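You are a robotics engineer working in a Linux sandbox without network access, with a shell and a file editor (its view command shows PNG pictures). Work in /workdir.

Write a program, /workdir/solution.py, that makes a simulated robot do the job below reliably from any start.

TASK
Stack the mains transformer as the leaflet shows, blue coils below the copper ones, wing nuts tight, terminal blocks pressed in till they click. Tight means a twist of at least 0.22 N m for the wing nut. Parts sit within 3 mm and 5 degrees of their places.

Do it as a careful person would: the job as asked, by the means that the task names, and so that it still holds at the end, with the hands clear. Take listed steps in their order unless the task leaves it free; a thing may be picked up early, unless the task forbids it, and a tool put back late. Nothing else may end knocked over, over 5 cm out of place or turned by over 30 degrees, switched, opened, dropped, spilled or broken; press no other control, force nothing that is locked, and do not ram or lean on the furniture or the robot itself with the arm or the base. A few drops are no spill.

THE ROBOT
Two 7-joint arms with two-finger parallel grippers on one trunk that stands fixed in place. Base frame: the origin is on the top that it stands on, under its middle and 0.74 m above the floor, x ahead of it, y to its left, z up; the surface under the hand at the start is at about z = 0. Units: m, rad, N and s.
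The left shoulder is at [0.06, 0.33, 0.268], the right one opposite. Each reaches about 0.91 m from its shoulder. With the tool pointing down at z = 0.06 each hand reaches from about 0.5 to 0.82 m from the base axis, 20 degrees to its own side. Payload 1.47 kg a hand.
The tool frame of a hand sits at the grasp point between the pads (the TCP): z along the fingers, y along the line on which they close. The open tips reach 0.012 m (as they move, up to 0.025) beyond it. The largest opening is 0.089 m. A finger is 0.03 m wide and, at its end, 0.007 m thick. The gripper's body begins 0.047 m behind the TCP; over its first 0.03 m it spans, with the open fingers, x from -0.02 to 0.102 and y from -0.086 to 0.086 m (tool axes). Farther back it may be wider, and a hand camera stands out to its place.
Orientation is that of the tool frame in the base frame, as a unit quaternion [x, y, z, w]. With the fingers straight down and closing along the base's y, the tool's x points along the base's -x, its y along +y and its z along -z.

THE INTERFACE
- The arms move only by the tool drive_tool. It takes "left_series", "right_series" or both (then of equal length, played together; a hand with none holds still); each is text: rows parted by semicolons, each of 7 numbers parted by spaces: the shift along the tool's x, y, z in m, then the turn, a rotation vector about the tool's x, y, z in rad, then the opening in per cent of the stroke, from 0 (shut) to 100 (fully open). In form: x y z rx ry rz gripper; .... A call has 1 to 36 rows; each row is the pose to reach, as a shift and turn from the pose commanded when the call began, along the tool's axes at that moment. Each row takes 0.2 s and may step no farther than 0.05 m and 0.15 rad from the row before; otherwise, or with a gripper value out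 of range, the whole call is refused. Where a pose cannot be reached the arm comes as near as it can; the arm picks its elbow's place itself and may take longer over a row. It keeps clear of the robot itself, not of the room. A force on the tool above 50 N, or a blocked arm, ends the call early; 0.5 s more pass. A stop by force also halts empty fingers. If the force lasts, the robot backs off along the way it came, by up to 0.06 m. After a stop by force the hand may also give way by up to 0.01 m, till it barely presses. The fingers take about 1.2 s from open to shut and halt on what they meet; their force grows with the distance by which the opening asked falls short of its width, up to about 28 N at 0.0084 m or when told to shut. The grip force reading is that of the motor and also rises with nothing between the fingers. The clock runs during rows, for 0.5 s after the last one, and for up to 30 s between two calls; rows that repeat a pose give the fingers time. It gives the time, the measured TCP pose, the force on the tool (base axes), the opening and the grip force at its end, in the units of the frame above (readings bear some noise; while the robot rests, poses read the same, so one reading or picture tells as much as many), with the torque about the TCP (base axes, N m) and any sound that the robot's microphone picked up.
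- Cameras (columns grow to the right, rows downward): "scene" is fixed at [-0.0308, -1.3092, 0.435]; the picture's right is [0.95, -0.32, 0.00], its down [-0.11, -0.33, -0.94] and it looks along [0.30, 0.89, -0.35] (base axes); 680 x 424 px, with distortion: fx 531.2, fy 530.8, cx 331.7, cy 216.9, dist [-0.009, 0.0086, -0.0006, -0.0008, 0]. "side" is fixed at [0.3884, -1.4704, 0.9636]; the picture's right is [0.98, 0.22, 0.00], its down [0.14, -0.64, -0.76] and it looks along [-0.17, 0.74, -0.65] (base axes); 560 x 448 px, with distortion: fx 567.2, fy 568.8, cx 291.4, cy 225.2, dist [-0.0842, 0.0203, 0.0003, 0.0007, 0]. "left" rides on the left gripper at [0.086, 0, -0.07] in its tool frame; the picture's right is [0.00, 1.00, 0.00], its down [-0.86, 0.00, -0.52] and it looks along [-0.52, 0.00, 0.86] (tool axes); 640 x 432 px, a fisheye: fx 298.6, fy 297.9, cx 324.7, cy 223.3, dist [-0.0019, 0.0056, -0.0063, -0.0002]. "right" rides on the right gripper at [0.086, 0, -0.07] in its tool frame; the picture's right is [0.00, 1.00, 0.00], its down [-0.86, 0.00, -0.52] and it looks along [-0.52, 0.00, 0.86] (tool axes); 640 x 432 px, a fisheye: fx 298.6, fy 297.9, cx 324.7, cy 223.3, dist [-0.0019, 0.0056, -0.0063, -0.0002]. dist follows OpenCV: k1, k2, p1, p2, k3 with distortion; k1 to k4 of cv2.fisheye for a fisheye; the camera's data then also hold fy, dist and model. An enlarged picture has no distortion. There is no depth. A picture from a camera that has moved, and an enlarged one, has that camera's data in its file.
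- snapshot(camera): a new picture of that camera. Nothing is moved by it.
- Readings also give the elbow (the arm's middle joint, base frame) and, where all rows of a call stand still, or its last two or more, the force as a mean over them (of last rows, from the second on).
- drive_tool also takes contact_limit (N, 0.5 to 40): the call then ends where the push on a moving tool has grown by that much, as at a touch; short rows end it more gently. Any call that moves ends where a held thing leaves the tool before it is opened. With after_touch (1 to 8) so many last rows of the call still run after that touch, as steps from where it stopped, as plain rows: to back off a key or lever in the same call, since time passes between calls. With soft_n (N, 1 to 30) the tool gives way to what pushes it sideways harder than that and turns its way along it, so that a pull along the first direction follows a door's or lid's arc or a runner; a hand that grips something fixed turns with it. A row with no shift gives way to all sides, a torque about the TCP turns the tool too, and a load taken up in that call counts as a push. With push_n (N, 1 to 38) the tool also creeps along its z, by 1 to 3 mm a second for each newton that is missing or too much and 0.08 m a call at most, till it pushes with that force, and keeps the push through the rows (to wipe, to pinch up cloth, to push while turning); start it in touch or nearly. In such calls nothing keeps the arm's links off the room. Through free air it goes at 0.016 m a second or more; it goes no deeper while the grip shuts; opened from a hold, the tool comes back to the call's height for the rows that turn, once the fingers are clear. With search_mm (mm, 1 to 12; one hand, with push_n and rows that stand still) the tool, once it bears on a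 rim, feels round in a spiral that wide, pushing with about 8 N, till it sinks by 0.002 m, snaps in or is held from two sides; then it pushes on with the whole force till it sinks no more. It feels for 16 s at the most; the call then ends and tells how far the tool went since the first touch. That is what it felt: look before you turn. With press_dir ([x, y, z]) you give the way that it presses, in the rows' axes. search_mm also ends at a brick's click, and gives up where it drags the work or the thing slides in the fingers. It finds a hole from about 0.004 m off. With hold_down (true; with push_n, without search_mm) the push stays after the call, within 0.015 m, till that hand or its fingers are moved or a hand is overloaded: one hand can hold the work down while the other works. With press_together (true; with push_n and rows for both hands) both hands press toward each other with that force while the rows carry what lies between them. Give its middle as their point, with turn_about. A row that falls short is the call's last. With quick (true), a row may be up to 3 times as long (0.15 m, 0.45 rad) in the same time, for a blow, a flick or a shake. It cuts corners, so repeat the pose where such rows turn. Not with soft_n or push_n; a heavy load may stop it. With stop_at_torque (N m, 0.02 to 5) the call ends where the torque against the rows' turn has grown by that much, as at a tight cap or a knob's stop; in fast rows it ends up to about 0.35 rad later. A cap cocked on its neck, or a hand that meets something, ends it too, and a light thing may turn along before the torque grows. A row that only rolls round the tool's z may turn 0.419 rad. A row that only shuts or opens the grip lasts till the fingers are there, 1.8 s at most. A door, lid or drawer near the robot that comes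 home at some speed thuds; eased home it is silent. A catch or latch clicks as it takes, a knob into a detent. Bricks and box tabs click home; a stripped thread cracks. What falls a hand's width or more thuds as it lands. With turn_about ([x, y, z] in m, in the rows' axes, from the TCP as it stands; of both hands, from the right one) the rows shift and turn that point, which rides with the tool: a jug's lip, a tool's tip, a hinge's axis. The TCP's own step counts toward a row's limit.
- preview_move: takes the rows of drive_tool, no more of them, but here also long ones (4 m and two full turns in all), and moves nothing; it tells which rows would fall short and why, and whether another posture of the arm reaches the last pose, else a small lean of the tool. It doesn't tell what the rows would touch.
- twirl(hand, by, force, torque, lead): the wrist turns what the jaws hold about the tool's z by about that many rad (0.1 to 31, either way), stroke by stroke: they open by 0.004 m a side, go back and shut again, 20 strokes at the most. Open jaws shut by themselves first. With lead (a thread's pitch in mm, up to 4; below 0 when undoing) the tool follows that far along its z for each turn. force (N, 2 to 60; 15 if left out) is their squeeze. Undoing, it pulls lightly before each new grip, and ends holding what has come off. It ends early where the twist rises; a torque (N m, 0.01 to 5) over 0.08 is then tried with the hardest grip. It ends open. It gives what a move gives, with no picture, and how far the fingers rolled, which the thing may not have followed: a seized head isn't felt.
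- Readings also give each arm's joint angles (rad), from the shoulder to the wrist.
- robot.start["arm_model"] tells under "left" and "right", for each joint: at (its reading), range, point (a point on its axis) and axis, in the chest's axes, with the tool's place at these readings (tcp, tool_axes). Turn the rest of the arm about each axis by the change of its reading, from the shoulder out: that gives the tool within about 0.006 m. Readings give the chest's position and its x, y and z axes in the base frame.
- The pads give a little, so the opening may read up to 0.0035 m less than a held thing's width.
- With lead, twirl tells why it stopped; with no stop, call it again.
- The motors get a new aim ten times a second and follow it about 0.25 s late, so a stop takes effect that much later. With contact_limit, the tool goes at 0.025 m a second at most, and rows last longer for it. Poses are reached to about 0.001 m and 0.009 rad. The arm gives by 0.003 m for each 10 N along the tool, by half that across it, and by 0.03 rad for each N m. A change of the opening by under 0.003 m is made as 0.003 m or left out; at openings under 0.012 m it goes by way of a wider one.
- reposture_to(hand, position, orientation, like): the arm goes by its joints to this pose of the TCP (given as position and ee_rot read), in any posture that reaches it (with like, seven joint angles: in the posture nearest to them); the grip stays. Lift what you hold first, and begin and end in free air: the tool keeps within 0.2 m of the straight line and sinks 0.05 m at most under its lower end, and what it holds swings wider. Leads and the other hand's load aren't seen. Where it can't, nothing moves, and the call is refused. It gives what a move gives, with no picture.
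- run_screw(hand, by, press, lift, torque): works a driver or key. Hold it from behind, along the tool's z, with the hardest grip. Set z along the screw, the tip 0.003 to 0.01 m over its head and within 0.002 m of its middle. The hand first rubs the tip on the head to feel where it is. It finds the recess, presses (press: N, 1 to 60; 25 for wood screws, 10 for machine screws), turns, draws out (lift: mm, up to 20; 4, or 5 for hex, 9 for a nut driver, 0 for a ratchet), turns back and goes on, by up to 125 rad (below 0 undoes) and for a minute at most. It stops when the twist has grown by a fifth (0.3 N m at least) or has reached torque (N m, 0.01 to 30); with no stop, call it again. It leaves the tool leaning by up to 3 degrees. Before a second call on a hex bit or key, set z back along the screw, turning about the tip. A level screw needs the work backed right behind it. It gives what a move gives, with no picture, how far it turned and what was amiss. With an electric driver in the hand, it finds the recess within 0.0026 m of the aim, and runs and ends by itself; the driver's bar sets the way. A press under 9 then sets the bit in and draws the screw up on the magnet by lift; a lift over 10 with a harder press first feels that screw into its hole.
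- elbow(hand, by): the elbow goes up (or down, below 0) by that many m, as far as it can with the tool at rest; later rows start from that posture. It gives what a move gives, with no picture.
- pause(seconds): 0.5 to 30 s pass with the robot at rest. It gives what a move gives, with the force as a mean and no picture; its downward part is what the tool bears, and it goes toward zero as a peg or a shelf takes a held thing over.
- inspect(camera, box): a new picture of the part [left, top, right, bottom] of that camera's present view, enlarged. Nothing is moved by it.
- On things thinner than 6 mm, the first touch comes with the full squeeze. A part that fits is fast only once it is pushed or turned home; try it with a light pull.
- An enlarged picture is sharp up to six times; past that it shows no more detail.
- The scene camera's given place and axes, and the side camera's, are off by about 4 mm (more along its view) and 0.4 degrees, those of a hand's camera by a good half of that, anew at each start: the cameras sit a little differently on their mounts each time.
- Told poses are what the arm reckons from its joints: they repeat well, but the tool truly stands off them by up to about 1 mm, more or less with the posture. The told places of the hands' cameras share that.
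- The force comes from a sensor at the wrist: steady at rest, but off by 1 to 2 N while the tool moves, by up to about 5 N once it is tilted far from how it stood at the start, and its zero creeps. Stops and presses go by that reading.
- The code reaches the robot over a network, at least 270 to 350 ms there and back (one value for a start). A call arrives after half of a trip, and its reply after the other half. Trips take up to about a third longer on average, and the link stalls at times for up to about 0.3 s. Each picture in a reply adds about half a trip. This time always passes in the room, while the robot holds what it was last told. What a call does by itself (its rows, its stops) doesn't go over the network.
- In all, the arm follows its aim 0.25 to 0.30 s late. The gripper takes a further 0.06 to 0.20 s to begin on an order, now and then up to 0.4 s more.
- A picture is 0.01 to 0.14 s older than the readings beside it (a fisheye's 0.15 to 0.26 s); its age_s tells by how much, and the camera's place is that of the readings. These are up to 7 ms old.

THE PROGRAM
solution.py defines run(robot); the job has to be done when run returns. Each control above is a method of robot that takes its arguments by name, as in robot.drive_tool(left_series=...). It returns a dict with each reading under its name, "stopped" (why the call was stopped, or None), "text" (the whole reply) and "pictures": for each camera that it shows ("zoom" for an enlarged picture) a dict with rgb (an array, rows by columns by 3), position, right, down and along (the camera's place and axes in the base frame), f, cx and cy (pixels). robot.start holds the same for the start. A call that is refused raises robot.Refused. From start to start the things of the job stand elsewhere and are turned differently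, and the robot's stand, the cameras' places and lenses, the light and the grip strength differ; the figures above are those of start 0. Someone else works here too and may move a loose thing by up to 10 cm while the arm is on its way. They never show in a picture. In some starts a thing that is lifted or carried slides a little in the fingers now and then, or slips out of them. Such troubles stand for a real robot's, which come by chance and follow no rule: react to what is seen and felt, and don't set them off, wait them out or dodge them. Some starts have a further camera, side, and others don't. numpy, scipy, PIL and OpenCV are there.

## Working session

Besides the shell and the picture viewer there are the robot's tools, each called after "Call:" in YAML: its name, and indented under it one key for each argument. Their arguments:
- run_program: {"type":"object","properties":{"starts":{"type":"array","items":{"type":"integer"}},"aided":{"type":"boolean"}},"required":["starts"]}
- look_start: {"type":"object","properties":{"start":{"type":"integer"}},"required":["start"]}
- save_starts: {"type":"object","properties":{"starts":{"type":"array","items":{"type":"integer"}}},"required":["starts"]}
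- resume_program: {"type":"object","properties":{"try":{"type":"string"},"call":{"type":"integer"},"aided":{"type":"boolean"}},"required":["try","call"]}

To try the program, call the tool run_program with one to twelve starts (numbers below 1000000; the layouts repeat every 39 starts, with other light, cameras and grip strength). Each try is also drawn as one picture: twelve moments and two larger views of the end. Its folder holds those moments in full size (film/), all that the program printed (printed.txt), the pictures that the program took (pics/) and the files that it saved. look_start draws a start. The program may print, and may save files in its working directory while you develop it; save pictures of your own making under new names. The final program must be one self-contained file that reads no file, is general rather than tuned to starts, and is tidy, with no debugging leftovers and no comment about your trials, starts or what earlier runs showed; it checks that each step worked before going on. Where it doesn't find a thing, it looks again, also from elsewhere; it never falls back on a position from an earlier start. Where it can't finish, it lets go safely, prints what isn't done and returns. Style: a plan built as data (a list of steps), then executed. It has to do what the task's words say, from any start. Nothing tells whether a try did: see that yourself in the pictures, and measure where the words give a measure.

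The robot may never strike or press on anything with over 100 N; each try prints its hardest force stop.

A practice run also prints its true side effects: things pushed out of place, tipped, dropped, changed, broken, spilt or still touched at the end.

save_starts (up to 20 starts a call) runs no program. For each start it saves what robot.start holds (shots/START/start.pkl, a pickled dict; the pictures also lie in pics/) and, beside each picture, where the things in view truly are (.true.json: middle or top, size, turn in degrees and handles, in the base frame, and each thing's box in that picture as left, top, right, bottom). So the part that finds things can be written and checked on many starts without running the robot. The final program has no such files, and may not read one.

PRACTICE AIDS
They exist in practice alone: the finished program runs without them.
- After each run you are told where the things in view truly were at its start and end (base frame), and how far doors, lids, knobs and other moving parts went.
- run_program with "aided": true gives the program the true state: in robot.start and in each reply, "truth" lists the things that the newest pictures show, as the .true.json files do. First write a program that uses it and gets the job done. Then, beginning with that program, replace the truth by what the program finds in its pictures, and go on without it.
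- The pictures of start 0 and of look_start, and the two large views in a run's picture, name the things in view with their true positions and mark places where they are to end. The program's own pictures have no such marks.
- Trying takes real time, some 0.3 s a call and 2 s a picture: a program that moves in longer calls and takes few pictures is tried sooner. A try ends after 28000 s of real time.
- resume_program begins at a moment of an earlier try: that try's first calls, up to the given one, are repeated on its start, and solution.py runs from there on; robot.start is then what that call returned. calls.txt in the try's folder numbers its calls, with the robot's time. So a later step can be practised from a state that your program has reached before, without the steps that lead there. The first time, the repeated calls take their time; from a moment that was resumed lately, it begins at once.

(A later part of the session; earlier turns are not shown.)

```bash
cd /workdir; cat src/d_arm.py src/e_bench.py
```

```text
# ---------------------------------------------------------------- arms and hands

STROKE, EMPTY = 0.0887, 1.2 * MM
ROW_SHIFT, ROW_TURN, ROWS_A_CALL = 0.045, 0.135, 36
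JOINT_MARGIN, WRIST = 0.08, 0.25     # the wrist lies about that far behind the TCP
FAR = 30 * MM


def polar(poses, base):
    """Radius and bearing from an arm's base, height, bearing less heading, and lean."""
    x, y = poses[..., 0, 3] - base[0], poses[..., 1, 3] - base[1]
    bearing = np.arctan2(y, x)
    twist = wrapped(bearing - heading_of(poses))
    return np.stack([np.hypot(x, y), bearing, poses[..., 2, 3], twist, lean_of(poses)], -1)


def heading_of(poses):
    return np.arctan2(poses[..., 0, 1], -poses[..., 1, 1])


def lean_of(poses):
    return np.arctan2(poses[..., 2, 0], -poses[..., 2, 2])


def from_polar(place, base):
    radius, bearing, height, twist, lean = place
    position = (base[0] + radius * math.cos(bearing), base[1] + radius * math.sin(bearing), height)
    return tool_pose(position, bearing - twist, lean)


class Arm:
    """The joints of one arm, to judge beforehand which poses it reaches in comfort."""

    def __init__(self, model, chest):
        axes, points = np.array(model["axis"]) @ chest[:3, :3].T, to_world(chest, np.array(model["point"]))
        self.at, self.base, self.hand_side = np.array(model["at"]), points[0], round(axes[0, 2])
        self.low, self.high = (np.array(model["range"]) + (JOINT_MARGIN, -JOINT_MARGIN)).T
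        self.tool = chest @ make_pose(np.transpose(model["tool_axes"]), model["tcp"])
        self.axes, self.points = np.c_[axes, np.zeros(7)], np.c_[points, np.ones(7)]
        self.screws = np.zeros((7, 4, 4))
        self.screws[:, :3, :3] = np.cross(np.eye(3), axes[:, None])
        self.screws[:, :3, 3] = np.cross(points, axes)

    def forward(self, joints):
        """Tool poses, and each joint's axis and a point on it."""
        frames, axes, points = np.tile(np.eye(4), (len(joints), 1, 1)), [], []
        for k, screw in enumerate(self.screws):
            axes.append(frames[:, :3] @ self.axes[k])
            points.append(frames[:, :3] @ self.points[k])
            angle = (joints[:, k] - self.at[k])[:, None, None]
            frames = frames @ (np.eye(4) + np.sin(angle) * screw + (1 - np.cos(angle)) * (screw @ screw))
        return frames @ self.tool, np.stack(axes, 1), np.stack(points, 1)

    def solve(self, poses):
        """Joint angles for the poses, and a cost that grows near the limits (inf: out of reach)."""
        place = polar(poses @ shift(z=-WRIST), self.base)
        joints = np.tile([0.0, 0.2, 0.0, 2.0, 0.0, 1.0, 0.0], (len(poses), 1))
        joints[:, 0], joints[:, 6] = self.hand_side * place[:, 1], self.hand_side * place[:, 3]
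        freedom = np.array([1, 1, 0.25, 1, 1, 1, 1])
        for _ in range(24):
            tools, axes, points = self.forward(joints)
            turns = Rotation.from_matrix(poses[:, :3, :3] @ tools[:, :3, :3].swapaxes(1, 2)).as_rotvec()
            miss = np.c_[poses[:, :3, 3] - tools[:, :3, 3], 0.3 * turns]
            rates = np.dstack([np.cross(axes, tools[:, None, :3, 3] - points), 0.3 * axes]) * freedom[:, None]
            step = (rates @ np.linalg.solve(rates.swapaxes(1, 2) @ rates + 2e-4 * np.eye(6), miss[..., None]))[..., 0]
            step /= np.maximum(1, abs(step).max(1, keepdims=True) / 0.35)
            joints = np.clip(joints + step * freedom, self.low, self.high)
        room = np.minimum(joints - self.low, self.high - joints).min(1)
        stretch = np.linalg.norm(points[:, 5] - self.base, axis=1)
        cost = (0.6 * np.clip(1 - room / 0.3, 0, 1) + np.clip((stretch - 0.6) / 0.04, 0, 2)
                + 0.3 * abs(joints[:, 2]) + 0.2 * joints[:, 4] ** 2 + 0.03 * joints[:, 6] ** 2)
        return joints, np.where((np.linalg.norm(miss, axis=1) < 1.5 * MM) & (stretch < 0.643), cost, np.inf)

    def link_balls(self, joints):
        """Balls (x, y, z, radius) round the wrist and forearm."""
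        points = self.forward(joints)[2]
        shares = np.array([0.0, 0.25, 0.5])[:, None]
        middles = points[:, None, 5] * (1 - shares) + points[:, None, 3] * shares
        return np.dstack([middles, np.full(middles.shape[:2], (0.085, 0.07, 0.075))])


def tip_balls(opening):
    """Balls (x, y, z, radius) that fill the finger tips, in the tool frame."""
    y, tip = opening / 2 / MM, tip_reach(opening) / MM
    half = [(x, y + out, tip - 1.2, 1.2) for x in (-14.3, -7, 0, 7, 14.3) for out in (1.2, 5.8)]
    half += [(x, y + 3.5, tip - back, 3.5) for x in (-12, -4, 4, 12) for back in (6, 13)]
    return np.vstack([half, np.multiply(half, (1, -1, 1, 1))]) * MM


def hand_balls(opening):
    """Balls that fill fingers, body and camera."""
    y, tip = opening / 2 / MM, tip_reach(opening) / MM
    half = [(x, y + 3.5, tip - back, 3.5) for x in (-12, 12) for back in (22, 31, 40)]
    half += [(x, y + 7, tip - back, 7) for x in (-4, 4) for back in (21, 32, 43)]
    half += [(x, y + out, tip - back, 13) for x in (-3, 3) for out, back in ((12, 53), (24, 65), (36, 79))]
    half += [(x, y, -53, 6) for x in (-15.5, -5, 5, 15.5) for y in (4, 12, 21, 31)]
    half += [(0, 11, -68, 20), (0, 32, -68, 20), (0, 26, -95, 28), (0, 15, -140, 40),
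             (-42, 10, -105, 16), (-42, 10, -122, 16)]
    middle = [(93, 0, -83, 25), (50, 0, -122, 12), (64, 0, -112, 12), (78, 0, -103, 12),
              (0, 0, -190, 54), (0, 0, -255, 78)]
    return np.vstack([tip_balls(opening), np.vstack([half, np.multiply(half, (1, -1, 1, 1)), middle]) * MM])


def load_balls(shape):
    """Balls that fill a carried part, in its own frame."""
    radius = max(shape.half_sizes.min(), 7 * MM)
    ticks = [np.linspace(-1, 1, math.ceil(half / radius)) * max(half - radius, 0) for half in shape.half_sizes]
    return np.array([(*middle, 1.3 * radius) for middle in itertools.product(*ticks)])


def moved_balls(poses, balls):
    middles = balls[..., :3] @ poses[..., :3, :3].swapaxes(-1, -2) + poses[..., None, :3, 3]
    return np.concatenate([middles, np.broadcast_to(balls[..., 3:], (*middles.shape[:-1], 1))], -1)


def clearance(balls, things, above=-np.inf, below=np.inf):
    """The least distance, up to FAR, of each set of balls from the solids whose tops lie in a range."""
    gaps = np.full(balls.shape[:-1], FAR)
    for thing in things:
        solids = thing.shape.solids
        tops = to_world(thing.pose, solids[:, :3])[:, 2] + solids[:, 3:6] @ abs(thing.pose[2, :3])
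        solids = solids[(tops > above) & (tops <= below)]
        if len(solids):
            local = to_local(thing.pose, balls[..., :3])
            reach = balls[..., 3:] + FAR
            near = ((local > (solids[:, :3] - solids[:, 3:6]).min(0) - reach)
                    & (local < (solids[:, :3] + solids[:, 3:6]).max(0) + reach)).all(-1)
            gaps[near] = np.minimum(gaps[near], distance_to(solids, local[near]) - balls[near][:, 3])
    return gaps.min(-1)


def between(start, end, shift_step=ROW_SHIFT, turn_step=ROW_TURN):
    """Evenly spaced poses after start up to end."""
    twist = to_twist(inverse(start) @ end)
    count = max(1, math.ceil(np.linalg.norm(twist[:3]) / shift_step - 1e-6),
                math.ceil(np.linalg.norm(twist[3:]) / turn_step - 1e-6))
    return [start @ from_twist(twist * k / count) for k in range(1, count + 1)]


class Hand:
    """One arm with its gripper and camera.

    Rows count from the commanded pose, which the robot does not tell and reaches with some
    scatter. It is kept as aim: the sum of the rows, drawn toward the readings.
    """

    def __init__(self, robot, name):
        self.robot, self.name = robot, name
        start = robot.start
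        self.arm = Arm(start["arm_model"][name], make_pose(np.transpose(start["chest axes"]), start["chest position"]))
        self.mount_error, self.calibrated = np.eye(4), False
        self.load, self.heard = None, ""
        self.gripped = self.in_hand = np.eye(4)     # the load in the tool frame: as gripped, as last seen
        self.read(start)
        self.asked = self.opening
        self.lens = Picture(start["pictures"][name], self)

    def read(self, reply, aim=None, trust=0.35):
        self.pose = make_pose(Rotation.from_quat(reply[self.name + "_ee_rot"]).as_matrix(),
                              reply[self.name + "_position"])
        self.aim = self.pose if aim is None else aim @ from_twist(trust * to_twist(inverse(aim) @ self.pose))
        self.opening = reply[self.name + "_opening"]
        self.joints = np.array(reply[self.name + "_joint angles"])
        self.force = np.array(reply[self.name + "_ft_force"])
        self.torque = np.array(reply[self.name + "_wrist_torque"])
        self.heard += str(reply.get("heard", ""))
        if self.load:
            self.load.pose = self.pose @ self.in_hand

    @property
    def clicked(self):
        """Whether a push fit has been heard to go home, and not to come out again."""
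        return max(self.heard.rfind("snap"), self.heard.rfind("click")) > self.heard.rfind("pop")

    def series(self, poses):
        share = float(np.clip(100 * self.asked / STROKE, 0, 100))
        rows = np.array([to_twist(inverse(self.aim) @ pose) for pose in poses])
        for before, row in zip(rows, rows[1:]):
            if np.linalg.norm(row[3:] - before[3:]) > math.pi:
                row[3:] -= 2 * math.pi * unit(row[3:])
        return {self.name + "_series": ";".join(" ".join(f"{v:.5f}" for v in (*row, share)) for row in rows)}

    def drive(self, rows, trust=0.35, **options):
        """Plays the poses as rows, and tells why the robot stopped early, if it did."""
        reply = self.robot.drive_tool(**self.series(rows), **options)
        short = any("out of reach" in key for key in reply)
        self.read(reply, None if short or reply["stopped"] or "push_n" in options else rows[-1], trust)
        if self.load and self.opening < EMPTY:
            raise Lost(f"the {self.load.kind} slipped from the fingers")
        if self.load and "left the tool" in str(reply["stopped"]):
            for _ in range(2):
                self.set_fingers(0)
            raise Blocked(f"the {self.load.kind} has shifted in the fingers")
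        if short:
            raise OutOfReach(f"the {self.name} arm fell short")
        return reply["stopped"]

    def follow(self, poses):
        """Moves through free air along the poses."""
        rows = [row for a, b in zip([self.aim, *poses], poses) for row in between(a, b)]
        while rows:
            rows = between(self.aim, rows[0])[:-1] + rows + rows[-1:] * (len(rows) < ROWS_A_CALL)
            way = [self.aim, *rows[:ROWS_A_CALL]]
            if self.drive(way[1:], 0.35 if len(rows) < 5 else 0.8):
                reached = np.argmin([np.linalg.norm(row - self.pose) for row in way])
                self.drive(between(self.aim, way[max(reached - 2, 0)]))
                raise Blocked(f"the {self.name} arm met something on its way")
            rows = rows[ROWS_A_CALL:]

    def lower(self, pose, limit, step, way=UP):
        """Comes straight down to the pose until the push grows by limit; tells how far short of it that was."""
        height = (self.aim - pose)[:3, 3] @ way
        top = raised(pose, height, way)
        rows = between(self.aim, top, 1 * MM, 0.02) + between(top, pose, max(step, height / 24))
        stopped = self.drive(rows[-ROWS_A_CALL:], 0.1, contact_limit=limit)
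        short = (self.pose - pose)[:3, 3] @ way
        if stopped and gap_between(self.pose, raised(pose, short, way)) < 1.5 * MM:
            self.aim = raised(pose, short, way)
        return short

    def sink(self, pose, limit, step):
        """Lowers again after each touch, for as long as that gains ground."""
        before, short = np.inf, self.lower(pose, limit, step)
        while 1.5 * MM < short < before - 0.6 * MM:
            before, short = short, self.lower(pose, limit, step)
        return short

    def rise(self, height):
        self.follow([raised(self.aim, height)])

    def lift_elbow(self):
        """Long moves let the elbow drift to one side, where the joints soon reach their stops."""
        if abs(self.joints[2]) > 0.7:
            with contextlib.suppress(self.robot.Refused):
                self.read(self.robot.elbow(hand=self.name, by=0.2), self.aim, 0.0)

    def roll(self, axis, angle, step, descent=0.0, **options):
        """Turns clockwise about the upright through the point axis, sinking by descent."""
        shares = np.linspace(0, 1, 1 + min(math.ceil(abs(angle) / step), ROWS_A_CALL))[1:]
        return self.drive([shift(*axis[:2], -descent * share) @ turn(Z, -angle * share) @ shift(*-axis[:2]) @ self.aim
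                           for share in shares], **options)

    def arc_to(self, end, bulge):
        """Poses that swing the wrist round the arm's base. For a wide turn the tool hangs straight
        on the way, since turning it while it leans can wind the wrist up against its stops."""
        ends = np.array([tool_pose(pose[:3, 3], heading_of(pose), lean_of(pose)) for pose in (self.pose, end)])
        first, last = polar(ends @ shift(z=-WRIST), self.arm.base)
        first[2], last[2] = ends[:, 2, 3]
        if abs(first[3]) > 2 and first[3] * self.arm.hand_side * self.joints[6] < 0:
            first[3] -= math.copysign(2 * math.pi, first[3])
        corners = np.array([first[3:], (first[3], 0), (last[3], 0), last[3:]])
        corners = corners if abs(last - first)[3] > 0.7 else corners[[0, -1]]
        turned = np.cumsum(np.r_[0, abs(np.diff(corners, axis=0)).max(1) + 1e-6])
        change = abs(last - first)
        shares = np.linspace(0, 1, 2 + int(max(change[0] / 0.03, change[1] * max(first[0], last[0]) / 0.03,
                                               turned[-1] / 0.12)))
        places = first + shares[:, None] * (last - first)
        places[:, 0] += bulge * np.sin(math.pi * shares) ** 0.5
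        places[:, 3:] = np.transpose([np.interp(shares * turned[-1], turned, column) for column in corners.T])
        poses = np.array([from_polar(place, self.arm.base) for place in places]) @ shift(z=WRIST)
        poses[:, 2, 3] = places[:, 2]
        return poses

    def would_reach(self, poses):
        poses = poses[::-1][::1 + len(poses) // ROWS_A_CALL][::-1]
        return "fall short" not in self.robot.preview_move(**self.series(poses))["text"]

    def set_fingers(self, opening):
        self.asked = min(opening, STROKE)
        self.drive([self.aim] * 2, 0.0)

    def snapshot(self):
        return Picture(self.robot.snapshot(camera=self.name)["pictures"][self.name], self)

    def zoom(self, point, size):
        """An enlarged picture that spans size at the point."""
        point = to_world(self.lens.tool @ inverse(self.pose), point)
        height, width = self.lens.image.shape[:2]
        half = int(np.clip(size / 2 / self.lens.pixel_size(point), 45, 170))
        column, row = np.clip(self.lens.project(point), half, (width - half, height - half)).astype(int).tolist()
        box_asked = [column - half, row - half, column + half, row + half]
        return Picture(self.robot.inspect(camera=self.name, box=box_asked)["pictures"]["zoom"], self)

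    def balls(self):
        """Balls round the hand and what it carries, in the tool frame."""
        own = hand_balls(max(self.opening, self.asked))
        return np.vstack([own, moved_balls(self.in_hand, load_balls(self.load.shape))]) if self.load else own


# ---------------------------------------------------------------- what lies on the bench

# For each kind: how many there are, and the height (mm) of what it is laid out on.
KIT = {"board": (1, 0), "bar": (1, 12), "spacer": (4, 17), "blue coil": (2, 0), "copper coil": (2, 0),
       "sleeve": (2, 10), "washer": (2, 18), "yoke": (1, 0), "terminal": (2, 0), "nut": (2, 0)}
LANDMARKS = ("bar", "spacer", "blue coil")
BENCH_HALF_WIDTH = 0.56
FOUND_SUPPORT, FOUND_COLOUR = 0.4, 0.45


def overlap(one, other):
    return np.concatenate([np.maximum(one[:2], other[:2]), np.minimum(one[2:], other[2:])])


def square_about(pose, half):
    return np.concatenate([pose[:2, 3] - half, pose[:2, 3] + half])


def distinct(things):
    """The things by falling score, less those that lie within a better one."""
    kept = []
    for thing in sorted(things, key=lambda thing: -thing.score):
        if all(gap_between(thing.pose, other.pose) > min(thing.shape.radius, 20 * MM) for other in kept):
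            kept.append(thing)
    return kept


class Bench:
    """The things that have been found, and where."""

    def __init__(self):
        self.things = [Thing("robot", np.eye(4))]
        self.fitted = {}        # the parts that are in place, with their seats
        self.room = Thing("room", np.eye(4))
        self.area = np.array([-0.05, -1.05, 0.7, 0.7])

    def of_kind(self, kind):
        return [thing for thing in self.things if thing.kind == kind]

    def loose(self, kind):
        return [thing for thing in self.of_kind(kind) if thing not in self.fitted]

    def besides(self, *left_out):
        return [thing for thing in self.things if thing not in left_out]

    def covers(self, pose):
        return (pose[:2, 3] > self.area[:2]).all() and (pose[:2, 3] < self.area[2:]).all()

    def obstacles(self, hand, *left_out):
        return self.besides(*left_out) + [self.room, Thing("parked arm", shift(hand.arm.base[0], -hand.arm.base[1]))]

    def floor_under(self, point):
        """The height of the highest low top of a holder under the point."""
        column = np.array([(point[0], point[1], z) for z in np.arange(40, -1, -1) * MM])
        gaps = np.min([distance_to(thing.shape.solids, to_local(thing.pose, column))
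                       for thing in self.things if not thing.shape.grips], 0)
        return float(column[gaps < 0.5 * MM, 2].max(initial=0.0))

    def judged(self, kind, pose, picture):
        pose = refine(SHAPES[kind], pose, [picture], self.things, reach=3 * MM)
        return Thing(kind, pose, support(SHAPES[kind], pose, [picture], self.things))

    def candidates(self, kind, lying, floor, picture, area):
        """Things of the kind that the picture bears out, lying on the floor or on a holder above it."""
        shape, eye = SHAPES[kind], picture.camera[:3, 3]
        for pose in detect(kind, lying, floor, picture, area, self.things, 8):
            rise = self.floor_under(pose[:3, 3]) if shape.grips and not floor else 0
            pose = shift(*(eye - pose[:3, 3]) * rise / (eye[2] - pose[2, 3])) @ pose
            if face_colour(shape, lying, pose, [picture], self.things) > FOUND_COLOUR / 2:
                thing = self.judged(kind, pose, picture)
                if thing.score > FOUND_SUPPORT and face_colour(shape, lying, thing.pose, [picture],
                                                               self.things) > FOUND_COLOUR:
                    yield thing

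    def find(self, kind, count, pictures, area, ways):
        """The likeliest things of the kind; ways are pairs of a rest and a floor."""
        found = []
        for picture in pictures if count else []:
            seen = overlap(overlap(area, picture.footprint()), picture.camera[1, 3] + np.array([-9, -0.22, 9, 0.22]))
            if min(seen[2:] - seen[:2]) > 0.02:
                found += [thing for way in ways for thing in self.candidates(kind, *way, picture, seen)]
        found = distinct(found)[:count + 4]
        for thing in found:
            views = [self.judged(kind, thing.pose, picture).score for picture in pictures
                     if picture.shows(thing, self.things)]
            thing.score = float(np.mean([thing.score, *views]))
        return [thing for thing in distinct(found)[:count] if thing.score > FOUND_SUPPORT]

    def weighed(self, kind, pose, pictures, play):
        """The thing, fitted to the pictures; it scores less where it would be hidden or inside other things."""
        shape = SHAPES[kind]
        pose = refine(shape, pose, pictures, self.things, play, reach=4 * MM)
        points = to_world(pose, shape.edges[:, :3])
        inside = np.min([points[:, Z], *(distance_to(t.shape.solids, to_local(t.pose, points)) for t in self.things)], 0)
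        shown, in_all = (sum(len(picture.visible_edges(shape, pose, others)) for picture in pictures)
                         for others in (self.things, []))
        return Thing(kind, pose, support(shape, pose, pictures, self.things) * min(2.5 * shown / (in_all + 1), 1)
                     - 2 * np.mean(inside < -2.5 * MM))

    def guesses(self, kind, near, pictures):
        """Poses into which a thing may have fallen or been moved from the pose near, the likeliest first."""
        middle = np.array([*near[:2, 3], 0.08])
        found = itertools.islice(search(kind, pictures, middle, (0.15, 0.15, 0.08), self.things, 1.5), 8)
        things = [self.weighed(kind, pose, pictures, LOOSE) for pose in found]
        below = max((self.weighed(kind, raised(near, -drop), pictures, LOOSE)
                     for drop in np.arange(0, max(near[2, 3], MM), 6 * MM)), key=lambda each: each.score)
        for thing in (below, *things[:1]):
            thing.score += 0.25
        return [thing.pose for thing in distinct([below, *things])[:4]]

    def locate(self, kind, guess, pictures):
        """The best fit of a thing that may lie any way at all, near the guess."""
        def best_of(poses):
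            return max((self.weighed(kind, pose, pictures, LOOSE) for pose in poses), key=lambda each: each.score)

        shape = SHAPES[kind]
        thing = best_of([guess, *itertools.islice(search(kind, pictures, guess[:3, 3], [24 * MM] * 3, self.things), 4)])
        levers = np.r_[1, 1, 1, np.hypot(np.roll(shape.half_sizes, 1), np.roll(shape.half_sizes, 2))]
        for nudge in np.random.default_rng(0).normal(size=(40, 6)) * 3 * MM / levers:
            if thing.score < 0.9:
                thing = max(thing, best_of([thing.pose @ from_twist(nudge)]), key=lambda each: each.score)
        thing = best_of([thing.pose @ other for other in (np.eye(4), *shape.similar)])
        floor = floor_of(shape, thing.pose)
        flat = self.weighed(kind, levelled(shape, thing.pose, floor), pictures, ON_TOP)
        if flat.score < thing.score - 0.04:
            return thing
        known = self.floor_under(flat.pose[:3, 3])
        return replace(flat, pose=levelled(shape, flat.pose, known if abs(floor - known) < 3 * MM else floor))

    def find_core(self, pictures):
        self.things += self.find("core", 1, pictures, self.area, [(SHAPES["core"].rests[0], 0.0)])
        if not self.of_kind("core"):
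            return False
        middle = self.of_kind("core")[0].pose[1, 3]
        self.room.pose = shift(y=middle)
        self.area[1::2] = middle - BENCH_HALF_WIDTH, middle + BENCH_HALF_WIDTH
        shape = SHAPES["leaflet"]
        near = [picture for picture in pictures if abs(picture.camera[1, 3] - middle) < 0.45]
        pose = sweep(shape, shift(0.54, middle) @ shape.rests[0].pose, near, [], (0.06, 0.25, 0, 0, 0, 0.14), 6 * MM)
        self.things.append(Thing("leaflet", refine(shape, pose, near, [], ON_TOP, reach=8 * MM)))
        return True

    def find_kit(self, kinds, pictures):
        """Looks for what is missing of the kinds, as they are laid out; tells whether all are there now."""
        for kind in kinds:
            shape, (count, floor) = SHAPES[kind], KIT[kind]
            for thing in self.find(kind, count - len(self.of_kind(kind)), pictures, self.area,
                                   [(shape.rests[0], floor * MM)]):
                self.things.append(thing)
                if shape.holder:
                    self.things.append(Thing(shape.holder, raised(thing.pose, -thing.pose[2, 3])))
            for board in self.of_kind("board"):
                if sum(side * np.sign(to_local(board.pose, thing.pose[:3, 3])[Y])
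                       for name, side in (("sleeve", 1), ("washer", -1)) for thing in self.of_kind(name)) < 0:
                    board.pose = board.pose @ turn(Z, math.pi)
        return all(len(self.of_kind(kind)) == KIT[kind][0] for kind in kinds)

    def free_spots(self, thing, near):
        """Bare places on the bench for the thing, spread out, the best first."""
        xs, ys = np.arange(0.14, 0.52, 0.02), np.arange(self.area[1] + 0.1, self.area[3] - 0.1, 0.02)
        points = np.array(list(itertools.product(xs, ys, [5 * MM])))
        room = np.min([distance_to(t.shape.solids, to_local(t.pose, points)) for t in self.besides(thing)], 0)
        room -= thing.shape.radius
        cost = np.linalg.norm(points[:, :2] - near, axis=1) + 5 * np.clip(0.06 - room, 0, None)
        cost[room < 15 * MM] = np.inf
        while np.isfinite(cost.min()):
            best = points[cost.argmin()]
            cost[np.linalg.norm(points - best, axis=1) < 0.09] = np.inf
            yield shift(best[0], best[1])
```

```bash
cd /workdir; cat src/f_planner.py
```

```text
# ---------------------------------------------------------------- choosing grips and routes

LEANS = (math.radians(-32), math.radians(62))
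FINGER_ROOM, LET_GO_ROOM = 6 * MM, 3 * MM       # between a pad and the part, going in and coming out
PAD_HALF_WIDTH, TIP_CLEAR = 15.5 * MM, 0.7 * MM
LOOK_HEIGHT, CARRY_HEIGHT = 70 * MM, 70 * MM
EXTRA_LEG, GOOD_ROUTE, BAD_ROUTE = 1.5, 2.0, 11.0


@dataclass(eq=False)
class Grip:
    tool: np.ndarray        # in the part's frame
    width: float
    cost: float
    rough: bool = False     # whether the part may well shift as the fingers close


@dataclass(eq=False)
class Seat:
    """Where a part is to go. It is lowered the last rise over or into the holder."""
    pose: np.ndarray        # in the frame of the holder, or of the base if there is none
    holder: Thing = None
    rise: float = 0.0
    leans: tuple = LEANS

    @property
    def place(self):
        return self.holder.pose @ self.pose if self.holder else self.pose

    def holds(self, thing):
        """Whether the thing sits in the seat, or is so nearly on a leg or stud that it cannot be elsewhere."""
        miss = (thing.pose - self.place)[:3, 3]
        askew = min(angle_between(thing.pose, self.place @ same) for same in thing.shape.alike)
        return np.linalg.norm(miss * (1, 1, 0.7)) < 2 * MM and askew < (0.15 if self.rise else 0.05)


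@dataclass(eq=False)
class Leg:
    """One carry of a part, from where it lies to a seat."""
    thing: Thing
    hand: Hand
    grip: Grip
    seat: Seat
    last: bool
    views: list = ()        # pictures of the seat's holder
    taken_at: np.ndarray = None

    @property
    def start(self):
        return self.thing.pose @ self.grip.tool

    @property
    def end(self):
        return self.seat.place @ self.grip.tool


def best_cover(patch, floors):
    """Where the middle of the pads' tip goes (tool x, z) for both pads to cover the patch, clear of the floors."""
    tips = np.dstack(np.meshgrid(np.arange(-16, 16.1, 1), np.arange(-8, 16.1, 0.25))).reshape(-1, 2) * MM
    tips += patch[:, ::2].mean(0)
    for down, depth in floors:
        tips = tips[tips @ down + PAD_HALF_WIDTH * abs(down[0]) <= depth + 1e-6]
    if not len(tips):
        return None, 0.0
    offset = patch[:, ::2] - tips[:, None]
    inside = np.clip(np.minimum(PAD_HALF_WIDTH - abs(offset[..., 0]), -offset[..., 1]) / (3.5 * MM), 0, 1)
    cover = np.min([inside[:, side * (patch[:, Y] - patch[:, Y].mean()) > -1 * MM].mean(1) for side in (1, -1)], 0)
    best = np.argmax(cover - 2 * abs(tips[:, 0] - patch[:, X].mean()) - tips[:, 1])
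    return tips[best], float(cover[best])


@functools.cache
def grips_of(kind):
    """All ways to hold a part with the closing axis level and the tips clear of what it lies on."""
    shape, grips = SHAPES[kind], {}
    sides = undersides(shape)
    for (axis, width, patch), sign, angle in itertools.product(shape.grips, (1, -1), np.arange(24) * math.pi / 12):
        ahead = np.eye(3)[Z if abs(axis[Z]) < 0.5 else Y]
        frame = make_pose(np.stack([np.cross(sign * axis, ahead), sign * axis, ahead], 1), (0, 0, 0)) @ turn(Y, angle)
        floors = [(-(side @ frame)[2, ::2], side[2, 3]) for side in sides
                  if abs((side @ frame)[2, 1]) < 0.01 and LEANS[0] < lean_of(side @ frame) < LEANS[1]]
        for dips in itertools.product({-TIP_CLEAR, shape.dip or -TIP_CLEAR}, repeat=len(floors)) if floors else []:
            tip, cover = best_cover(to_local(frame, patch),
                                    [(down, depth + dip) for (down, depth), dip in zip(floors, dips)])
            if cover > shape.least_cover:
                tool = frame @ shift(tip[0], 0, tip[1] - tip_reach(width))
                if spares(kind, tool, width):
                    grips[np.round(tool, 5).tobytes()] = Grip(tool, width, 2.5 * (1 - cover))
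    return list(grips.values())


def spares(kind, tool, width):
    """Whether the open hand keeps clear of the part."""
    return clearance(moved_balls(tool, hand_balls(width + 2 * FINGER_ROOM)), [Thing(kind, np.eye(4))]) > 2 * MM


def rough_grips(thing, shallow):
    """Pinches from all round on whatever lies between the pads, with the tips that far above the part's
    lowest point. They serve only to move it out of a corner."""
    grips = []
    points = to_world(thing.pose, thing.shape.outline(np.ones(3))[:, :3])
    depth = thing.pose[2, 3] - points[:, Z].min() - shallow
    for heading, lean in itertools.product(np.arange(24) * math.pi / 12, np.radians(np.arange(-30, 61, 15))):
        frame = tool_pose(thing.pose[:3, 3], heading, lean)
        local = to_local(frame, points)
        local = local[np.linalg.norm(local, axis=1) < 0.06]
        tip, cover = best_cover(local, [(-frame[2, :3:2], depth)])
        if cover > 0.08:
            across = local[(abs(local[:, X] - tip[0]) < PAD_HALF_WIDTH) & (local[:, Z] < tip[1] + 2 * MM), Y]
            width = 2 * MM * math.ceil(np.ptp(across) / (2 * MM))
            tool = inverse(thing.pose) @ frame @ shift(tip[0], (across.min() + across.max()) / 2, tip[1] - tip_reach(width))
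            if width < STROKE - 2 * FINGER_ROOM and spares(thing.kind, tool, width):
                grips.append(Grip(tool, width, 2.5 * (1 - cover), True))
    return grips


class Planner:
    """Finds the hand, the grip and the stops by which a part gets to its seat."""

    def __init__(self, bench, hands):
        self.bench, self.hands = bench, hands
        self.failed = []        # hands and the tool poses at which they had no luck

    def tool_costs(self, hand, tools, width, thing, pose, rise, placing):
        """What speaks against working at the tool poses, coming down from above (inf: impossible)."""
        joints, costs = hand.arm.solve(tools)
        for other, tool in self.failed:
            if other is hand:
                costs += 2 * (np.linalg.norm((tools - tool)[:, :3] * (0.1, 0.1, 0.1, 1), axis=(1, 2)) < 0.045)
        good = np.flatnonzero(np.isfinite(costs))
        if len(good):
            tools, top = tools[good], rise + (LOOK_HEIGHT / 2 if placing else LOOK_HEIGHT)
            obstacles, floor = self.bench.obstacles(hand, thing), floor_of(thing.shape, pose) + 1.5 * MM
            room, way = LET_GO_ROOM if placing else FINGER_ROOM, np.c_[way_up(tools), np.zeros(len(tools))][:, None]
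            balls = moved_balls(tools, np.vstack([tip_balls(width), hand_balls(width + 2 * room)]))
            balls = np.hstack([balls, hand.arm.link_balls(joints[good])]) + thing.shape.dip * placing * way
            under = clearance(balls, obstacles, below=floor)
            beside = np.min([clearance(balls + height * way, obstacles, above=floor)
                             for height in np.linspace(0, top, 2 + int(top / 0.025))], 0)
            squeeze = np.maximum(-0.6 * MM - under, 1.5 * MM - beside)
            costs[good] += (0.5 * hand.arm.solve(raised(tools, top, way[:, 0, :3]))[1] + 1.8 * abs(lean_of(tools))
                            + 2 * abs(tools[:, 2, Y]) + np.clip(1 - beside / (12 * MM), 0, 1)
                            + (squeeze > 0) * (6 + squeeze / MM))
            costs[good[squeeze > (0 if placing else 2 * MM)]] = np.inf
        return costs

    def costs(self, thing, poses, placing, rise=0.0, allowed=LEANS, grips=None):
        """Costs by pose, hand and grip of taking the thing from, or putting it in, each of the poses."""
        grips = grips or grips_of(thing.kind)
        widths = np.array([grip.width for grip in grips])
        tools = np.array(poses)[:, None] @ np.array([grip.tool for grip in grips])
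        leans = lean_of(tools)
        usable = ((abs(tools[..., 2, Y]) < 0.12 + slant_of(thing.shape, poses[-1]))
                  & (leans > allowed[0] - 0.03) & (leans < allowed[1] + 0.03))
        costs = np.full((len(self.hands), *usable.shape), np.inf)
        for width in set(widths[usable.any(0)]):
            chosen = usable & (widths == width)
            _, first, back = np.unique(np.round(tools[chosen] + 1e-7, 4), axis=0, return_index=True, return_inverse=True)
            for k, hand in enumerate(self.hands):
                costs[k, chosen] = self.tool_costs(hand, tools[chosen][first], width, thing, poses[0], rise,
                                                   placing)[back.ravel()]
        return costs.swapaxes(0, 1) + [grip.cost / 2 for grip in grips]

    def stops(self, thing, seat, sides):
        """Groups of seats in which the thing could wait for another grip, the likeliest first."""
        groups = []
        for board in self.bench.of_kind("board") if thing.kind == "terminal" else []:
            for side in (1, -1):
                slot = shift(0, side * 35 * MM, BOARD_TOP + 8 * MM)
                if clearance(np.r_[(board.pose @ slot)[:3, 3], 0.02][None], self.bench.besides(board, thing)) > 0:
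                    groups.append([Seat(slot @ turn(Z, angle), board, 7 * MM) for angle in (0, math.pi)])
        halfway = (thing.pose[:2, 3] + 2 * seat.place[:2, 3]) / 3
        for spot in itertools.islice(self.bench.free_spots(thing, halfway), 12):
            groups.append([Seat(spot @ turn(Z, k * math.pi / 6) @ side) for side in sides for k in range(12)])
        return sorted(groups, key=lambda group: sum(gap_between(group[0].place, tool) < 0.08 for _, tool in self.failed))

    def leg(self, thing, costs, seat, last):
        hand, grip = np.unravel_index(costs.argmin(), costs.shape)
        return Leg(thing, self.hands[hand], grips_of(thing.kind)[grip], seat, last)

    def first_leg(self, thing, seat):
        """The first leg of the cheapest route, of up to three legs, from where the thing is to the seat."""
        start = self.costs(thing, [thing.pose], False)[0]
        seats = [replace(seat, pose=seat.pose @ same)
                 for same in (symmetries(12) if thing.shape.spins else thing.shape.alike)]
        ends = self.costs(thing, [each.place for each in seats], True, seat.rise, seat.leans)
        direct = (start + ends).min((1, 2))
        best, leg = direct.min(), self.leg(thing, start + ends[direct.argmin()], seats[direct.argmin()], True)
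        firsts, lasts = [], []
        for count, group in enumerate(self.stops(thing, seat, undersides(thing.shape, True))):
            if best < GOOD_ROUTE + 1.5 * count or np.isinf(start).all() or np.isinf(ends).all():
                break
            poses = [stop.place for stop in group]
            settled = [max(similar_poses(thing.shape, pose), key=lambda each: round(abs(each[2, X]), 2))
                       for pose in poses]
            for stop, put, take in zip(group, self.costs(thing, poses, True, group[0].rise),
                                       self.costs(thing, settled, False)):
                firsts.append(((start + put).min() + EXTRA_LEG, stop, start + put, take))
                lasts.append(((take + ends.min(0)).min(), stop, put))
            firsts, lasts = ([entry for entry in entries if np.isfinite(entry[0])] for entries in (firsts, lasts))
            for there, stop, costs, take in sorted(firsts, key=lambda entry: entry[0])[:60]:
                onward = min([(take + ends.min(0)).min()]
                             + [(take + put).min() + EXTRA_LEG + rest_cost
                                for rest_cost, _, put in sorted(lasts, key=lambda entry: entry[0])[:30]])
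                if there + onward < best:
                    best, leg = there + onward, self.leg(thing, costs, stop, False)
        if np.isinf(ends).all():
            raise GiveUp(f"no hand can reach the {thing.kind}'s place")
        with contextlib.suppress(Lost):
            if best > BAD_ROUTE and (start.min() > BAD_ROUTE / 2 or np.isinf(best)):
                return self.out_of_corner(thing, seat)
        if np.isinf(best):
            raise Lost(f"no hand can take the {thing.kind} as it seems to lie")
        return leg

    def out_of_corner(self, thing, seat):
        """A leg that moves the thing to a free spot with any grip that gets at it."""
        height = 2 * (thing.pose[2, 3] - lowest_of(thing.shape, thing.pose))
        options = [(grips, self.costs(thing, [thing.pose], False, grips=grips)[0])
                   for grips in (grips_of(thing.kind), *(rough_grips(thing, TIP_CLEAR + share * height)
                                                         for share in (0, 0.3, 0.55))) if grips]
        for grips, start in sorted(options, key=lambda option: option[1].min() + 2 * option[0][0].rough):
            with contextlib.suppress(GiveUp):
                return self.to_stop(thing, thing.pose, seat, grips, start)
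        raise Lost(f"no hand gets at the {thing.kind}")

    def to_stop(self, thing, taken_at, seat, grips, start):
        """A leg that just sets the thing down elsewhere; start has the costs by hand and grip of holding it."""
        as_taken = make_pose(taken_at[:3, :3], (0, 0, taken_at[2, 3] - lowest_of(thing.shape, taken_at)))
        sides = [*undersides(thing.shape, True) * (not grips[0].rough), as_taken]
        for group in self.stops(thing, seat, sides) if np.isfinite(start).any() else []:
            costs = start + self.costs(thing, [stop.place for stop in group], True, group[0].rise, grips=grips)
            if np.isfinite(costs.min()):
                stop, hand, grip = np.unravel_index(costs.argmin(), costs.shape)
                return Leg(thing, self.hands[hand], grips[grip], group[stop], False, taken_at=taken_at)
        raise GiveUp(f"there is no way to set the {thing.kind} down elsewhere")

    def way_out(self, leg):
        """A leg that sets the hand's load down with the grip that it has."""
        start = np.array([[0 if hand is leg.hand else np.inf] for hand in self.hands])
        return self.to_stop(leg.thing, leg.taken_at, leg.seat, [leg.grip], start)

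    def hands_for(self, place):
        """The hands, first the one that is more at ease pointing straight down on the place."""
        def cost(hand):
            radius, bearing = polar(place, hand.arm.base)[:2]
            tools = np.array([raised(tool_pose(place[:3, 3], bearing), height) for height in (0.02, 0.07)])
            return min(hand.arm.solve(tools)[1].sum(), 9 + radius) - 0.5 * hand.calibrated
        return sorted(self.hands, key=cost)

    def are_free(self, hand, poses):
        """For each pose, whether the hand can be there, clear of all things."""
        joints, costs = hand.arm.solve(poses)
        balls = np.hstack([moved_balls(poses, hand.balls()), hand.arm.link_balls(joints)])
        return np.isfinite(costs) & (clearance(balls, self.bench.obstacles(hand, hand.load)) > 2 * MM)

    def path(self, hand, end, onward=()):
        """A swing of the wrist round the arm's base, high enough above all things, to the end pose."""
        balls, obstacles = hand.balls(), self.bench.obstacles(hand, hand.load)
        paths = []
        for bulge in (0.0, -0.08, 0.08, -0.16, 0.16, -0.28):
            poses = hand.arc_to(end, bulge)
            count, shares = len(poses), np.linspace(0, 1, len(poses))
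            spread = moved_balls(poses, balls)
            lowest = (spread[..., 2] - spread[..., 3]).min(1)
            lifts = np.maximum(CARRY_HEIGHT - lowest, 0) if count > 3 else np.zeros(count)
            margins = np.clip(np.minimum(shares, 1 - shares) * count * 6 * MM, 1 * MM, 18 * MM)
            for _ in range(16):
                spread = moved_balls(np.array([raised(*pair) for pair in zip(poses, lifts)]), balls)
                blocked = clearance(spread, obstacles) < margins
                lifts += 0.02 * blocked
                if not blocked.any():
                    break
            heights = np.pad(poses[:, 2, 3] + lifts, 1, mode="edge")
            poses[:, 2, 3] = np.max([heights[:-2], heights[1:-1], heights[2:]], 0)
            joints, costs = hand.arm.solve(poses[1:])
            if not blocked.any() and clearance(hand.arm.link_balls(joints), obstacles[:-1]).min() > 0:
                paths.append((min(costs.max(), 9) + 10 * lifts.max() + 2 * abs(bulge), [*poses, end]))
                if paths[-1][0] < 1.2:
                    break
        for _, poses in sorted(paths, key=lambda entry: entry[0]):
            if hand.would_reach([*poses, *onward]):
                return poses
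        return None
```

```bash
cd /workdir; sed -n 1,270p src/g_worker.py
```

```text
# ---------------------------------------------------------------- working with the hands

KNOWN_SUPPORT, SEEN_SUPPORT, GOOD_SUPPORT = 0.45, 0.6, 0.8
SIDE_STEP, HOVER = 45 * MM, 12 * MM
NEAR_BY, FROM_AFAR = 0.21, 0.32      # heights of the tool for looking round a point
ON_STUD = np.array([0.5 * MM, 0.5 * MM, 3 * MM, 0.01, 0.01, 0.1])
PITCH, WINGS_BELOW_TCP, WING_ROOM = 1.25 * MM, 28.2 * MM, 48 * MM
STROKE_END, FAST_ROLL, TIGHT = 1.3, 0.4, 0.36
NUT_DOWN, STROKES_A_NUT = (BAR_TOP + 3 + 10.5) * MM, 36
CLICK_PUSH, LEGS_A_PART = 26, 14
SHALLOW_GRIP = 0.6      # for a grip that costs more, the finger tips feel for the floor
STANDING = np.array([1.5 * MM, 1.5 * MM, 0.7 * MM, 0.003, 0.003, 0.02])
FEELERS = MM * np.array([(0, 0), (1, 0), (-1, 0), (0, 1), (0, -1), (1.2, 1.2), (-1.2, 1.2), (-1.2, -1.2), (1.2, -1.2)])
# Hand, place of the TCP and heading for pictures of the bench; the second round looks from elsewhere.
SURVEYS = [[("left", 0.33, 0.17, 0), ("left", 0.36, 0.4, 0), ("right", 0.33, -0.8, 0), ("right", 0.33, -0.55, 0),
            ("right", 0.36, -0.3, 0), ("right", 0.33, -0.05, 0)],
           [("right", x, y, heading) for x, heading in ((0.22, -QUARTER), (0.42, QUARTER))
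            for y in (-0.68, -0.48, -0.15, 0.02)]
           + [("left", x, y, heading) for x, heading in ((0.22, -QUARTER), (0.42, QUARTER)) for y in (0.15, 0.5)]]


class Worker:
    def __init__(self, robot):
        self.robot, self.bench = robot, Bench()
        self.hands = {name: Hand(robot, name) for name in ("right", "left")}
        self.planner = Planner(self.bench, list(self.hands.values()))
        self.parked = set()

    # ---- getting about

    def travel(self, hand, pose, onward=()):
        for other in self.hands.values():
            if other is not hand:
                self.park(other)
        self.swing(hand, pose, onward)

    def swing(self, hand, pose, onward=()):
        """Goes to the pose, in a posture from which the poses onward can be reached too."""
        self.parked.discard(hand)
        if np.linalg.norm(to_twist(inverse(hand.pose) @ pose) * (1, 1, 1, 0.1, 0.1, 0.1)) < 12 * MM:
            return hand.follow([pose])
        hand.lift_elbow()
        for straighten in (False, True):
            if straighten:
                self.straighten(hand, pose)
            path = self.planner.path(hand, pose, onward)
            if path:
                with contextlib.suppress(OutOfReach):
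                    return hand.follow(path)
        raise OutOfReach(f"the {hand.name} arm finds no way there")

    def straighten(self, hand, goal):
        """Rises, and goes by the joints to a plain posture high up on the way to the goal."""
        first, last = polar(np.array([hand.pose, goal]) @ shift(z=-WRIST), hand.arm.base)
        hops = np.linspace(first, last, 2 + int(abs(last - first)[1] / 1.1))
        plain = np.array([from_polar((np.clip(radius, 0.32, 0.42), bearing, 0.4, 0, 0), hand.arm.base)
                          for radius, bearing in hops[:, :2]])
        plain[-1] = plain[-1] @ turn(Z, np.clip(last[3], -2.4, 2.4))
        for height in (0.24, 0.36):
            with contextlib.suppress(OutOfReach):
                hand.follow([shift(*(plain[0] - hand.aim)[:2, 3] * (height > 0.3) / 2, max(height - hand.aim[2, 3], 0))
                             @ hand.aim])
        for pose, joints in zip(plain, hand.arm.solve(plain)[0]) if hand.pose[2, 3] > 0.25 else []:
            with contextlib.suppress(self.robot.Refused):
                hand.read(self.robot.reposture_to(hand=hand.name, position=pose[:3, 3].tolist(), like=joints.tolist(),
                                                  orientation=Rotation.from_matrix(pose[:3, :3]).as_quat().tolist()))

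    def park(self, hand):
        if hand not in self.parked:
            self.swing(hand, from_polar((0.34, math.copysign(1.2, hand.arm.base[1]), 0.36, 0, 0), hand.arm.base))
            self.parked.add(hand)

    # ---- looking

    def survey(self, stations):
        pictures = []
        for name, x, y, heading in stations:
            if self.bench.area[1] - 0.15 < y < self.bench.area[3] + 0.15:
                with contextlib.suppress(Trouble):
                    self.travel(self.hands[name], tool_pose((x, y, 0.38), heading, 0.26))
                    pictures.append(self.hands[name].snapshot())
        return pictures

    def find_kinds(self, kinds, pictures):
        """Finds the core and the things of the kinds, adding rounds of pictures until none is missing."""
        bench = self.bench
        bench.things = bench.of_kind("robot")
        for count, stations in enumerate(SURVEYS, 1):
            if len(pictures) < count:
                pictures.append(self.survey(stations))
            views = sum(pictures[:count], [])
            if (bench.of_kind("core") or bench.find_core(views)) and bench.find_kit(kinds, views):
                break
        if not bench.of_kind("core"):
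            raise GiveUp("the core is not to be seen")

    def find_everything(self):
        """Finds the large things, fits the cameras' mounts on them, and then finds all things anew."""
        pictures = []
        self.find_kinds(LANDMARKS, pictures)
        for hand in self.hands.values():
            self.calibrate(hand)
        self.find_kinds(KIT, pictures)

    def look_round(self, hand, point, height, size):
        """Enlarged pictures of a point from several sides, with the tool about so high above the bench."""
        radius, bearing = polar(shift(*point), hand.arm.base)[:2]
        middle = from_polar((np.clip(radius, 0.22, 0.62 - 0.4 * height), bearing, height, 0, 0), hand.arm.base)[:3, 3]
        poses = np.array([tool_pose(middle + lift * UP, bearing - twist, lean) @ shift(0.3 * (height - NEAR_BY))
                          for twist, lean, lift in ((-2.0, 0, 0), (-0.7, 0.45, 0), (0.6, 0, 0.1), (1.9, -0.15, 0))])
        pictures, hand.asked = [], STROKE
        for pose in poses[self.planner.are_free(hand, poses)]:
            with contextlib.suppress(Trouble):
                self.travel(hand, pose)
                pictures.append(hand.zoom(point, size))
        return pictures

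    def look_about(self, point, height, size):
        """Such pictures by the hand that is at ease there, and by the other one if that gets too few."""
        pictures = []
        for hand in self.planner.hands_for(shift(*point)):
            if len(pictures) < 3:
                self.calibrate(hand)
                pictures += self.look_round(hand, point, height, size)
        return pictures

    def calibrate(self, hand):
        """Fits the camera's mount to views of one thing from several sides."""
        def remoteness(thing):
            return abs(polar(thing.pose, hand.arm.base)[0] - 0.42)

        things = [thing for thing in self.bench.besides(*self.bench.fitted)
                  if thing.kind in ("core", *LANDMARKS) and remoteness(thing) < 0.17]
        for thing in sorted(things, key=lambda thing: remoteness(thing) - 2 * thing.shape.radius)[:2]:
            if hand.calibrated:
                break
            others = self.bench.besides(thing)
            pictures = self.look_round(hand, thing.pose[:3, 3] + 0.03 * UP, NEAR_BY, 2.2 * thing.shape.radius + 0.02)
            if len(pictures) > 2:
                pose = fit_mount(thing, pictures, others)
                hand.calibrated = min(support(thing.shape, pose, [each], others) for each in pictures) > SEEN_SUPPORT
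                thing.pose, hand.mount_error = (pose, hand.mount_error) if hand.calibrated else (thing.pose, np.eye(4))

    def measure(self, thing, pictures, play, spans, least=SEEN_SUPPORT):
        """Fits the thing anew, and tells whether the pictures bear it out."""
        shape, others = thing.shape, self.bench.besides(thing)
        starts = [thing.pose, sweep(shape, thing.pose, pictures, others, spans, 1.2 * MM)]
        poses = [refine(shape, start, pictures, others, play, reach=1.5 * MM) for start in starts]
        scores = [support(shape, pose, pictures, others) for pose in poses]
        best = int(scores[1] > scores[0] + 0.02)
        thing.score = scores[best]
        if thing.score > least:
            thing.pose = poses[best]
        return thing.score > least

    def look_at(self, hand, thing):
        """Measures a thing that lies free from close by, and tells whether it is there."""
        picture = hand.zoom(thing.pose[:3, 3], 2 * thing.shape.radius + 0.03)
        spans = (7 * MM, 7 * MM, 0, 0, 0, 0.12 if len(thing.shape.alike) < 24 or abs(thing.pose[2, Z]) < 0.9 else 0)
        fits = []
        for thing.pose in similar_poses(thing.shape, thing.pose):
            self.measure(thing, [picture], ON_TOP, spans)
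            fits.append((thing.score - 0.1 * bool(fits), thing.pose))
        thing.score, thing.pose = max(fits, key=lambda fit: fit[0])
        return thing.score > SEEN_SUPPORT

    def clues(self, kind, near):
        """Rounds of poses that a missing thing may have: near the pose it last had, then all over the bench."""
        if near is not None:
            pictures = self.look_about(np.array([*near[:2, 3], 0.03]), FROM_AFAR, 0.38)
            if len(pictures) > 1:
                yield self.bench.guesses(kind, near, pictures)
        ways = [(lying, floor) for lying in SHAPES[kind].rests if len(lying.face) for floor in {0.0, KIT[kind][1] * MM}]
        for stations in SURVEYS:
            yield [thing.pose for thing in self.bench.find(kind, 2, self.survey(stations), self.bench.area, ways)]

    def seek(self, kind, near=None):
        """Finds one more thing of the kind, and makes sure of it from close by."""
        best = Thing(kind, near)
        for guesses in self.clues(kind, near):
            for guess in filter(self.bench.covers, guesses):
                pictures = self.look_about(guess[:3, 3], max(NEAR_BY, guess[2, 3] + 0.12), 2 * best.shape.radius + 0.07)
                if len(pictures) > 1:
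                    best = max(best, self.bench.locate(kind, guess, pictures), key=lambda each: each.score)
                if best.score > GOOD_SUPPORT:
                    break
            if best.score > SEEN_SUPPORT:
                self.bench.things.append(best)
                return best
        raise GiveUp(f"a {kind} is nowhere to be seen")

    def find_again(self, thing):
        self.bench.things.remove(thing)
        return self.seek(thing.kind, thing.pose)

    def measure_load(self, hand):
        """Fits the load in the fingers, and tells whether it is seen there."""
        thing, gripped = hand.load, hand.pose @ hand.gripped
        picture = hand.zoom(gripped[:3, 3], 2 * thing.shape.radius + 0.02)
        pose, score, slid = fit_load(thing.shape, gripped, picture, self.bench.besides(thing))
        if score > SEEN_SUPPORT:
            thing.pose, hand.in_hand = pose, inverse(hand.pose) @ pose
            hand.gripped = hand.in_hand if slid else hand.gripped
        return score > SEEN_SUPPORT

    def measure_holder(self, holder, pictures):
        """Fits what a part goes onto. It stands level, but each arm sees it a little differently."""
        fitted, before = self.bench.fitted, holder.pose
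        level = fitted[holder].pose[2, 3] if holder in fitted else 0.0
        holder.pose = shift(*before[:2, 3], level) @ turn(Z, math.atan2(before[1, 0], before[0, 0]))
        if not any(self.measure(holder, pictures, STANDING, (span, span, 0, 0, 0, 6 * span), least)
                   for span, least in ((3.6 * MM, SEEN_SUPPORT), (15 * MM, KNOWN_SUPPORT))):
            raise Trouble(f"the {holder.kind} is not seen where it was")
        for thing, seat in fitted.items():
            if seat.holder is holder:
                thing.pose = holder.pose @ inverse(before) @ thing.pose

    # ---- taking and putting

    def take(self, leg):
        thing, hand, width, planned, way = leg.thing, leg.hand, leg.grip.width, leg.start, way_up(leg.start)
        hand.asked = width + 2 * FINGER_ROOM
        self.travel(hand, raised(planned, LOOK_HEIGHT, way), [raised(planned, LOOK_HEIGHT / 2, way), planned])
        if not self.look_at(hand, thing):
            raise Lost(f"the {thing.kind} is not where it was")
        grasp = leg.start
        if gap_between(grasp, planned) > 7 * MM or angle_between(grasp, planned) > 0.12:
            raise Replan(f"the {thing.kind} lies a little differently")
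        hand.follow([raised(grasp, 45 * MM, way)])
        short = hand.lower(raised(grasp, 4 * MM, way), 3, 3 * MM, way) + 4 * MM
        if short < 6 * MM:
            sunk_tips = moved_balls(raised(grasp, -3 * MM, way), tip_balls(width))
            on_floor = clearance(sunk_tips, self.bench.obstacles(hand, thing)) < -1.5 * MM
            feel = 4 * MM * (leg.grip.cost > SHALLOW_GRIP and on_floor)
            short = hand.lower(raised(grasp, -feel, way), 2, 1 * MM - feel / 8, way) - feel
        if short > 2.5 * MM:
            hand.follow([raised(grasp, LOOK_HEIGHT, way)])
            raise Trouble(f"the fingers met something beside the {thing.kind}")
        hand.set_fingers(0)
        if hand.opening < EMPTY or abs(hand.opening - width + 1 * MM) > 2.5 * MM and not leg.grip.rough:
            hand.set_fingers(width + 2 * FINGER_ROOM)
            hand.follow([raised(grasp, LOOK_HEIGHT, way)])
            raise Trouble(f"the fingers did not close on the {thing.kind}")
        hand.load, leg.taken_at, hand.in_hand = thing, thing.pose, inverse(hand.pose) @ thing.pose
        hand.in_hand = make_pose(inverse(leg.grip.tool)[:3, :3], hand.in_hand[:3, 3])
        hand.in_hand[1, 3] = inverse(leg.grip.tool)[1, 3]
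        hand.gripped = hand.in_hand
        hand.rise(40 * MM)

    def viewpoint(self, leg, side):
        """A tool pose above the seat, to one side and drawn back, from which the camera sees the holder."""
        seat, hand, poses = leg.seat, leg.hand, []
        height = max(seat.rise + LOOK_HEIGHT / 2, STUD_TOP * MM + 0.03 - seat.place[2, 3])
        above = raised(leg.end, max(height * (seat.holder.kind != "board"), 0.045))
        ahead, across = unit(np.cross(above[:3, Y], -UP)), above[:3, Y]
        for tool in (above @ turn(Y, -share * lean_of(above)) for share in (0, 0.35, 0.7, 1)):
            back = 0.03 + 0.11 * max(math.sin(lean_of(tool)), 0) ** 2
            poses += [shift(*(side * share * SIDE_STEP * across - (back - less) * ahead)) @ tool
                      for less in (0, 0.03, -0.03, 0.06) for share in (1, 0.5)]
        foot = seat.place[:3, 3] * (1, 1, 0)
        eye = hand.lens.told_mount[:3, 3]
        in_sight = ~hidden_by(hand_solids(STROKE)[:1], eye, np.array([to_local(pose, foot) for pose in poses]), -8 * MM)
        return poses[np.argmax(self.planner.are_free(hand, np.array(poses)) * (1 + in_sight))]

    @staticmethod
    def seat_picture(leg):
        return leg.hand.zoom(leg.seat.place[:3, 3] + leg.seat.rise / 2 * UP, max(0.16, 2.4 * leg.thing.shape.radius))

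    def view_holder(self, leg):
        """Measures what the part goes onto from both sides, in the posture in which it will be put there."""
```

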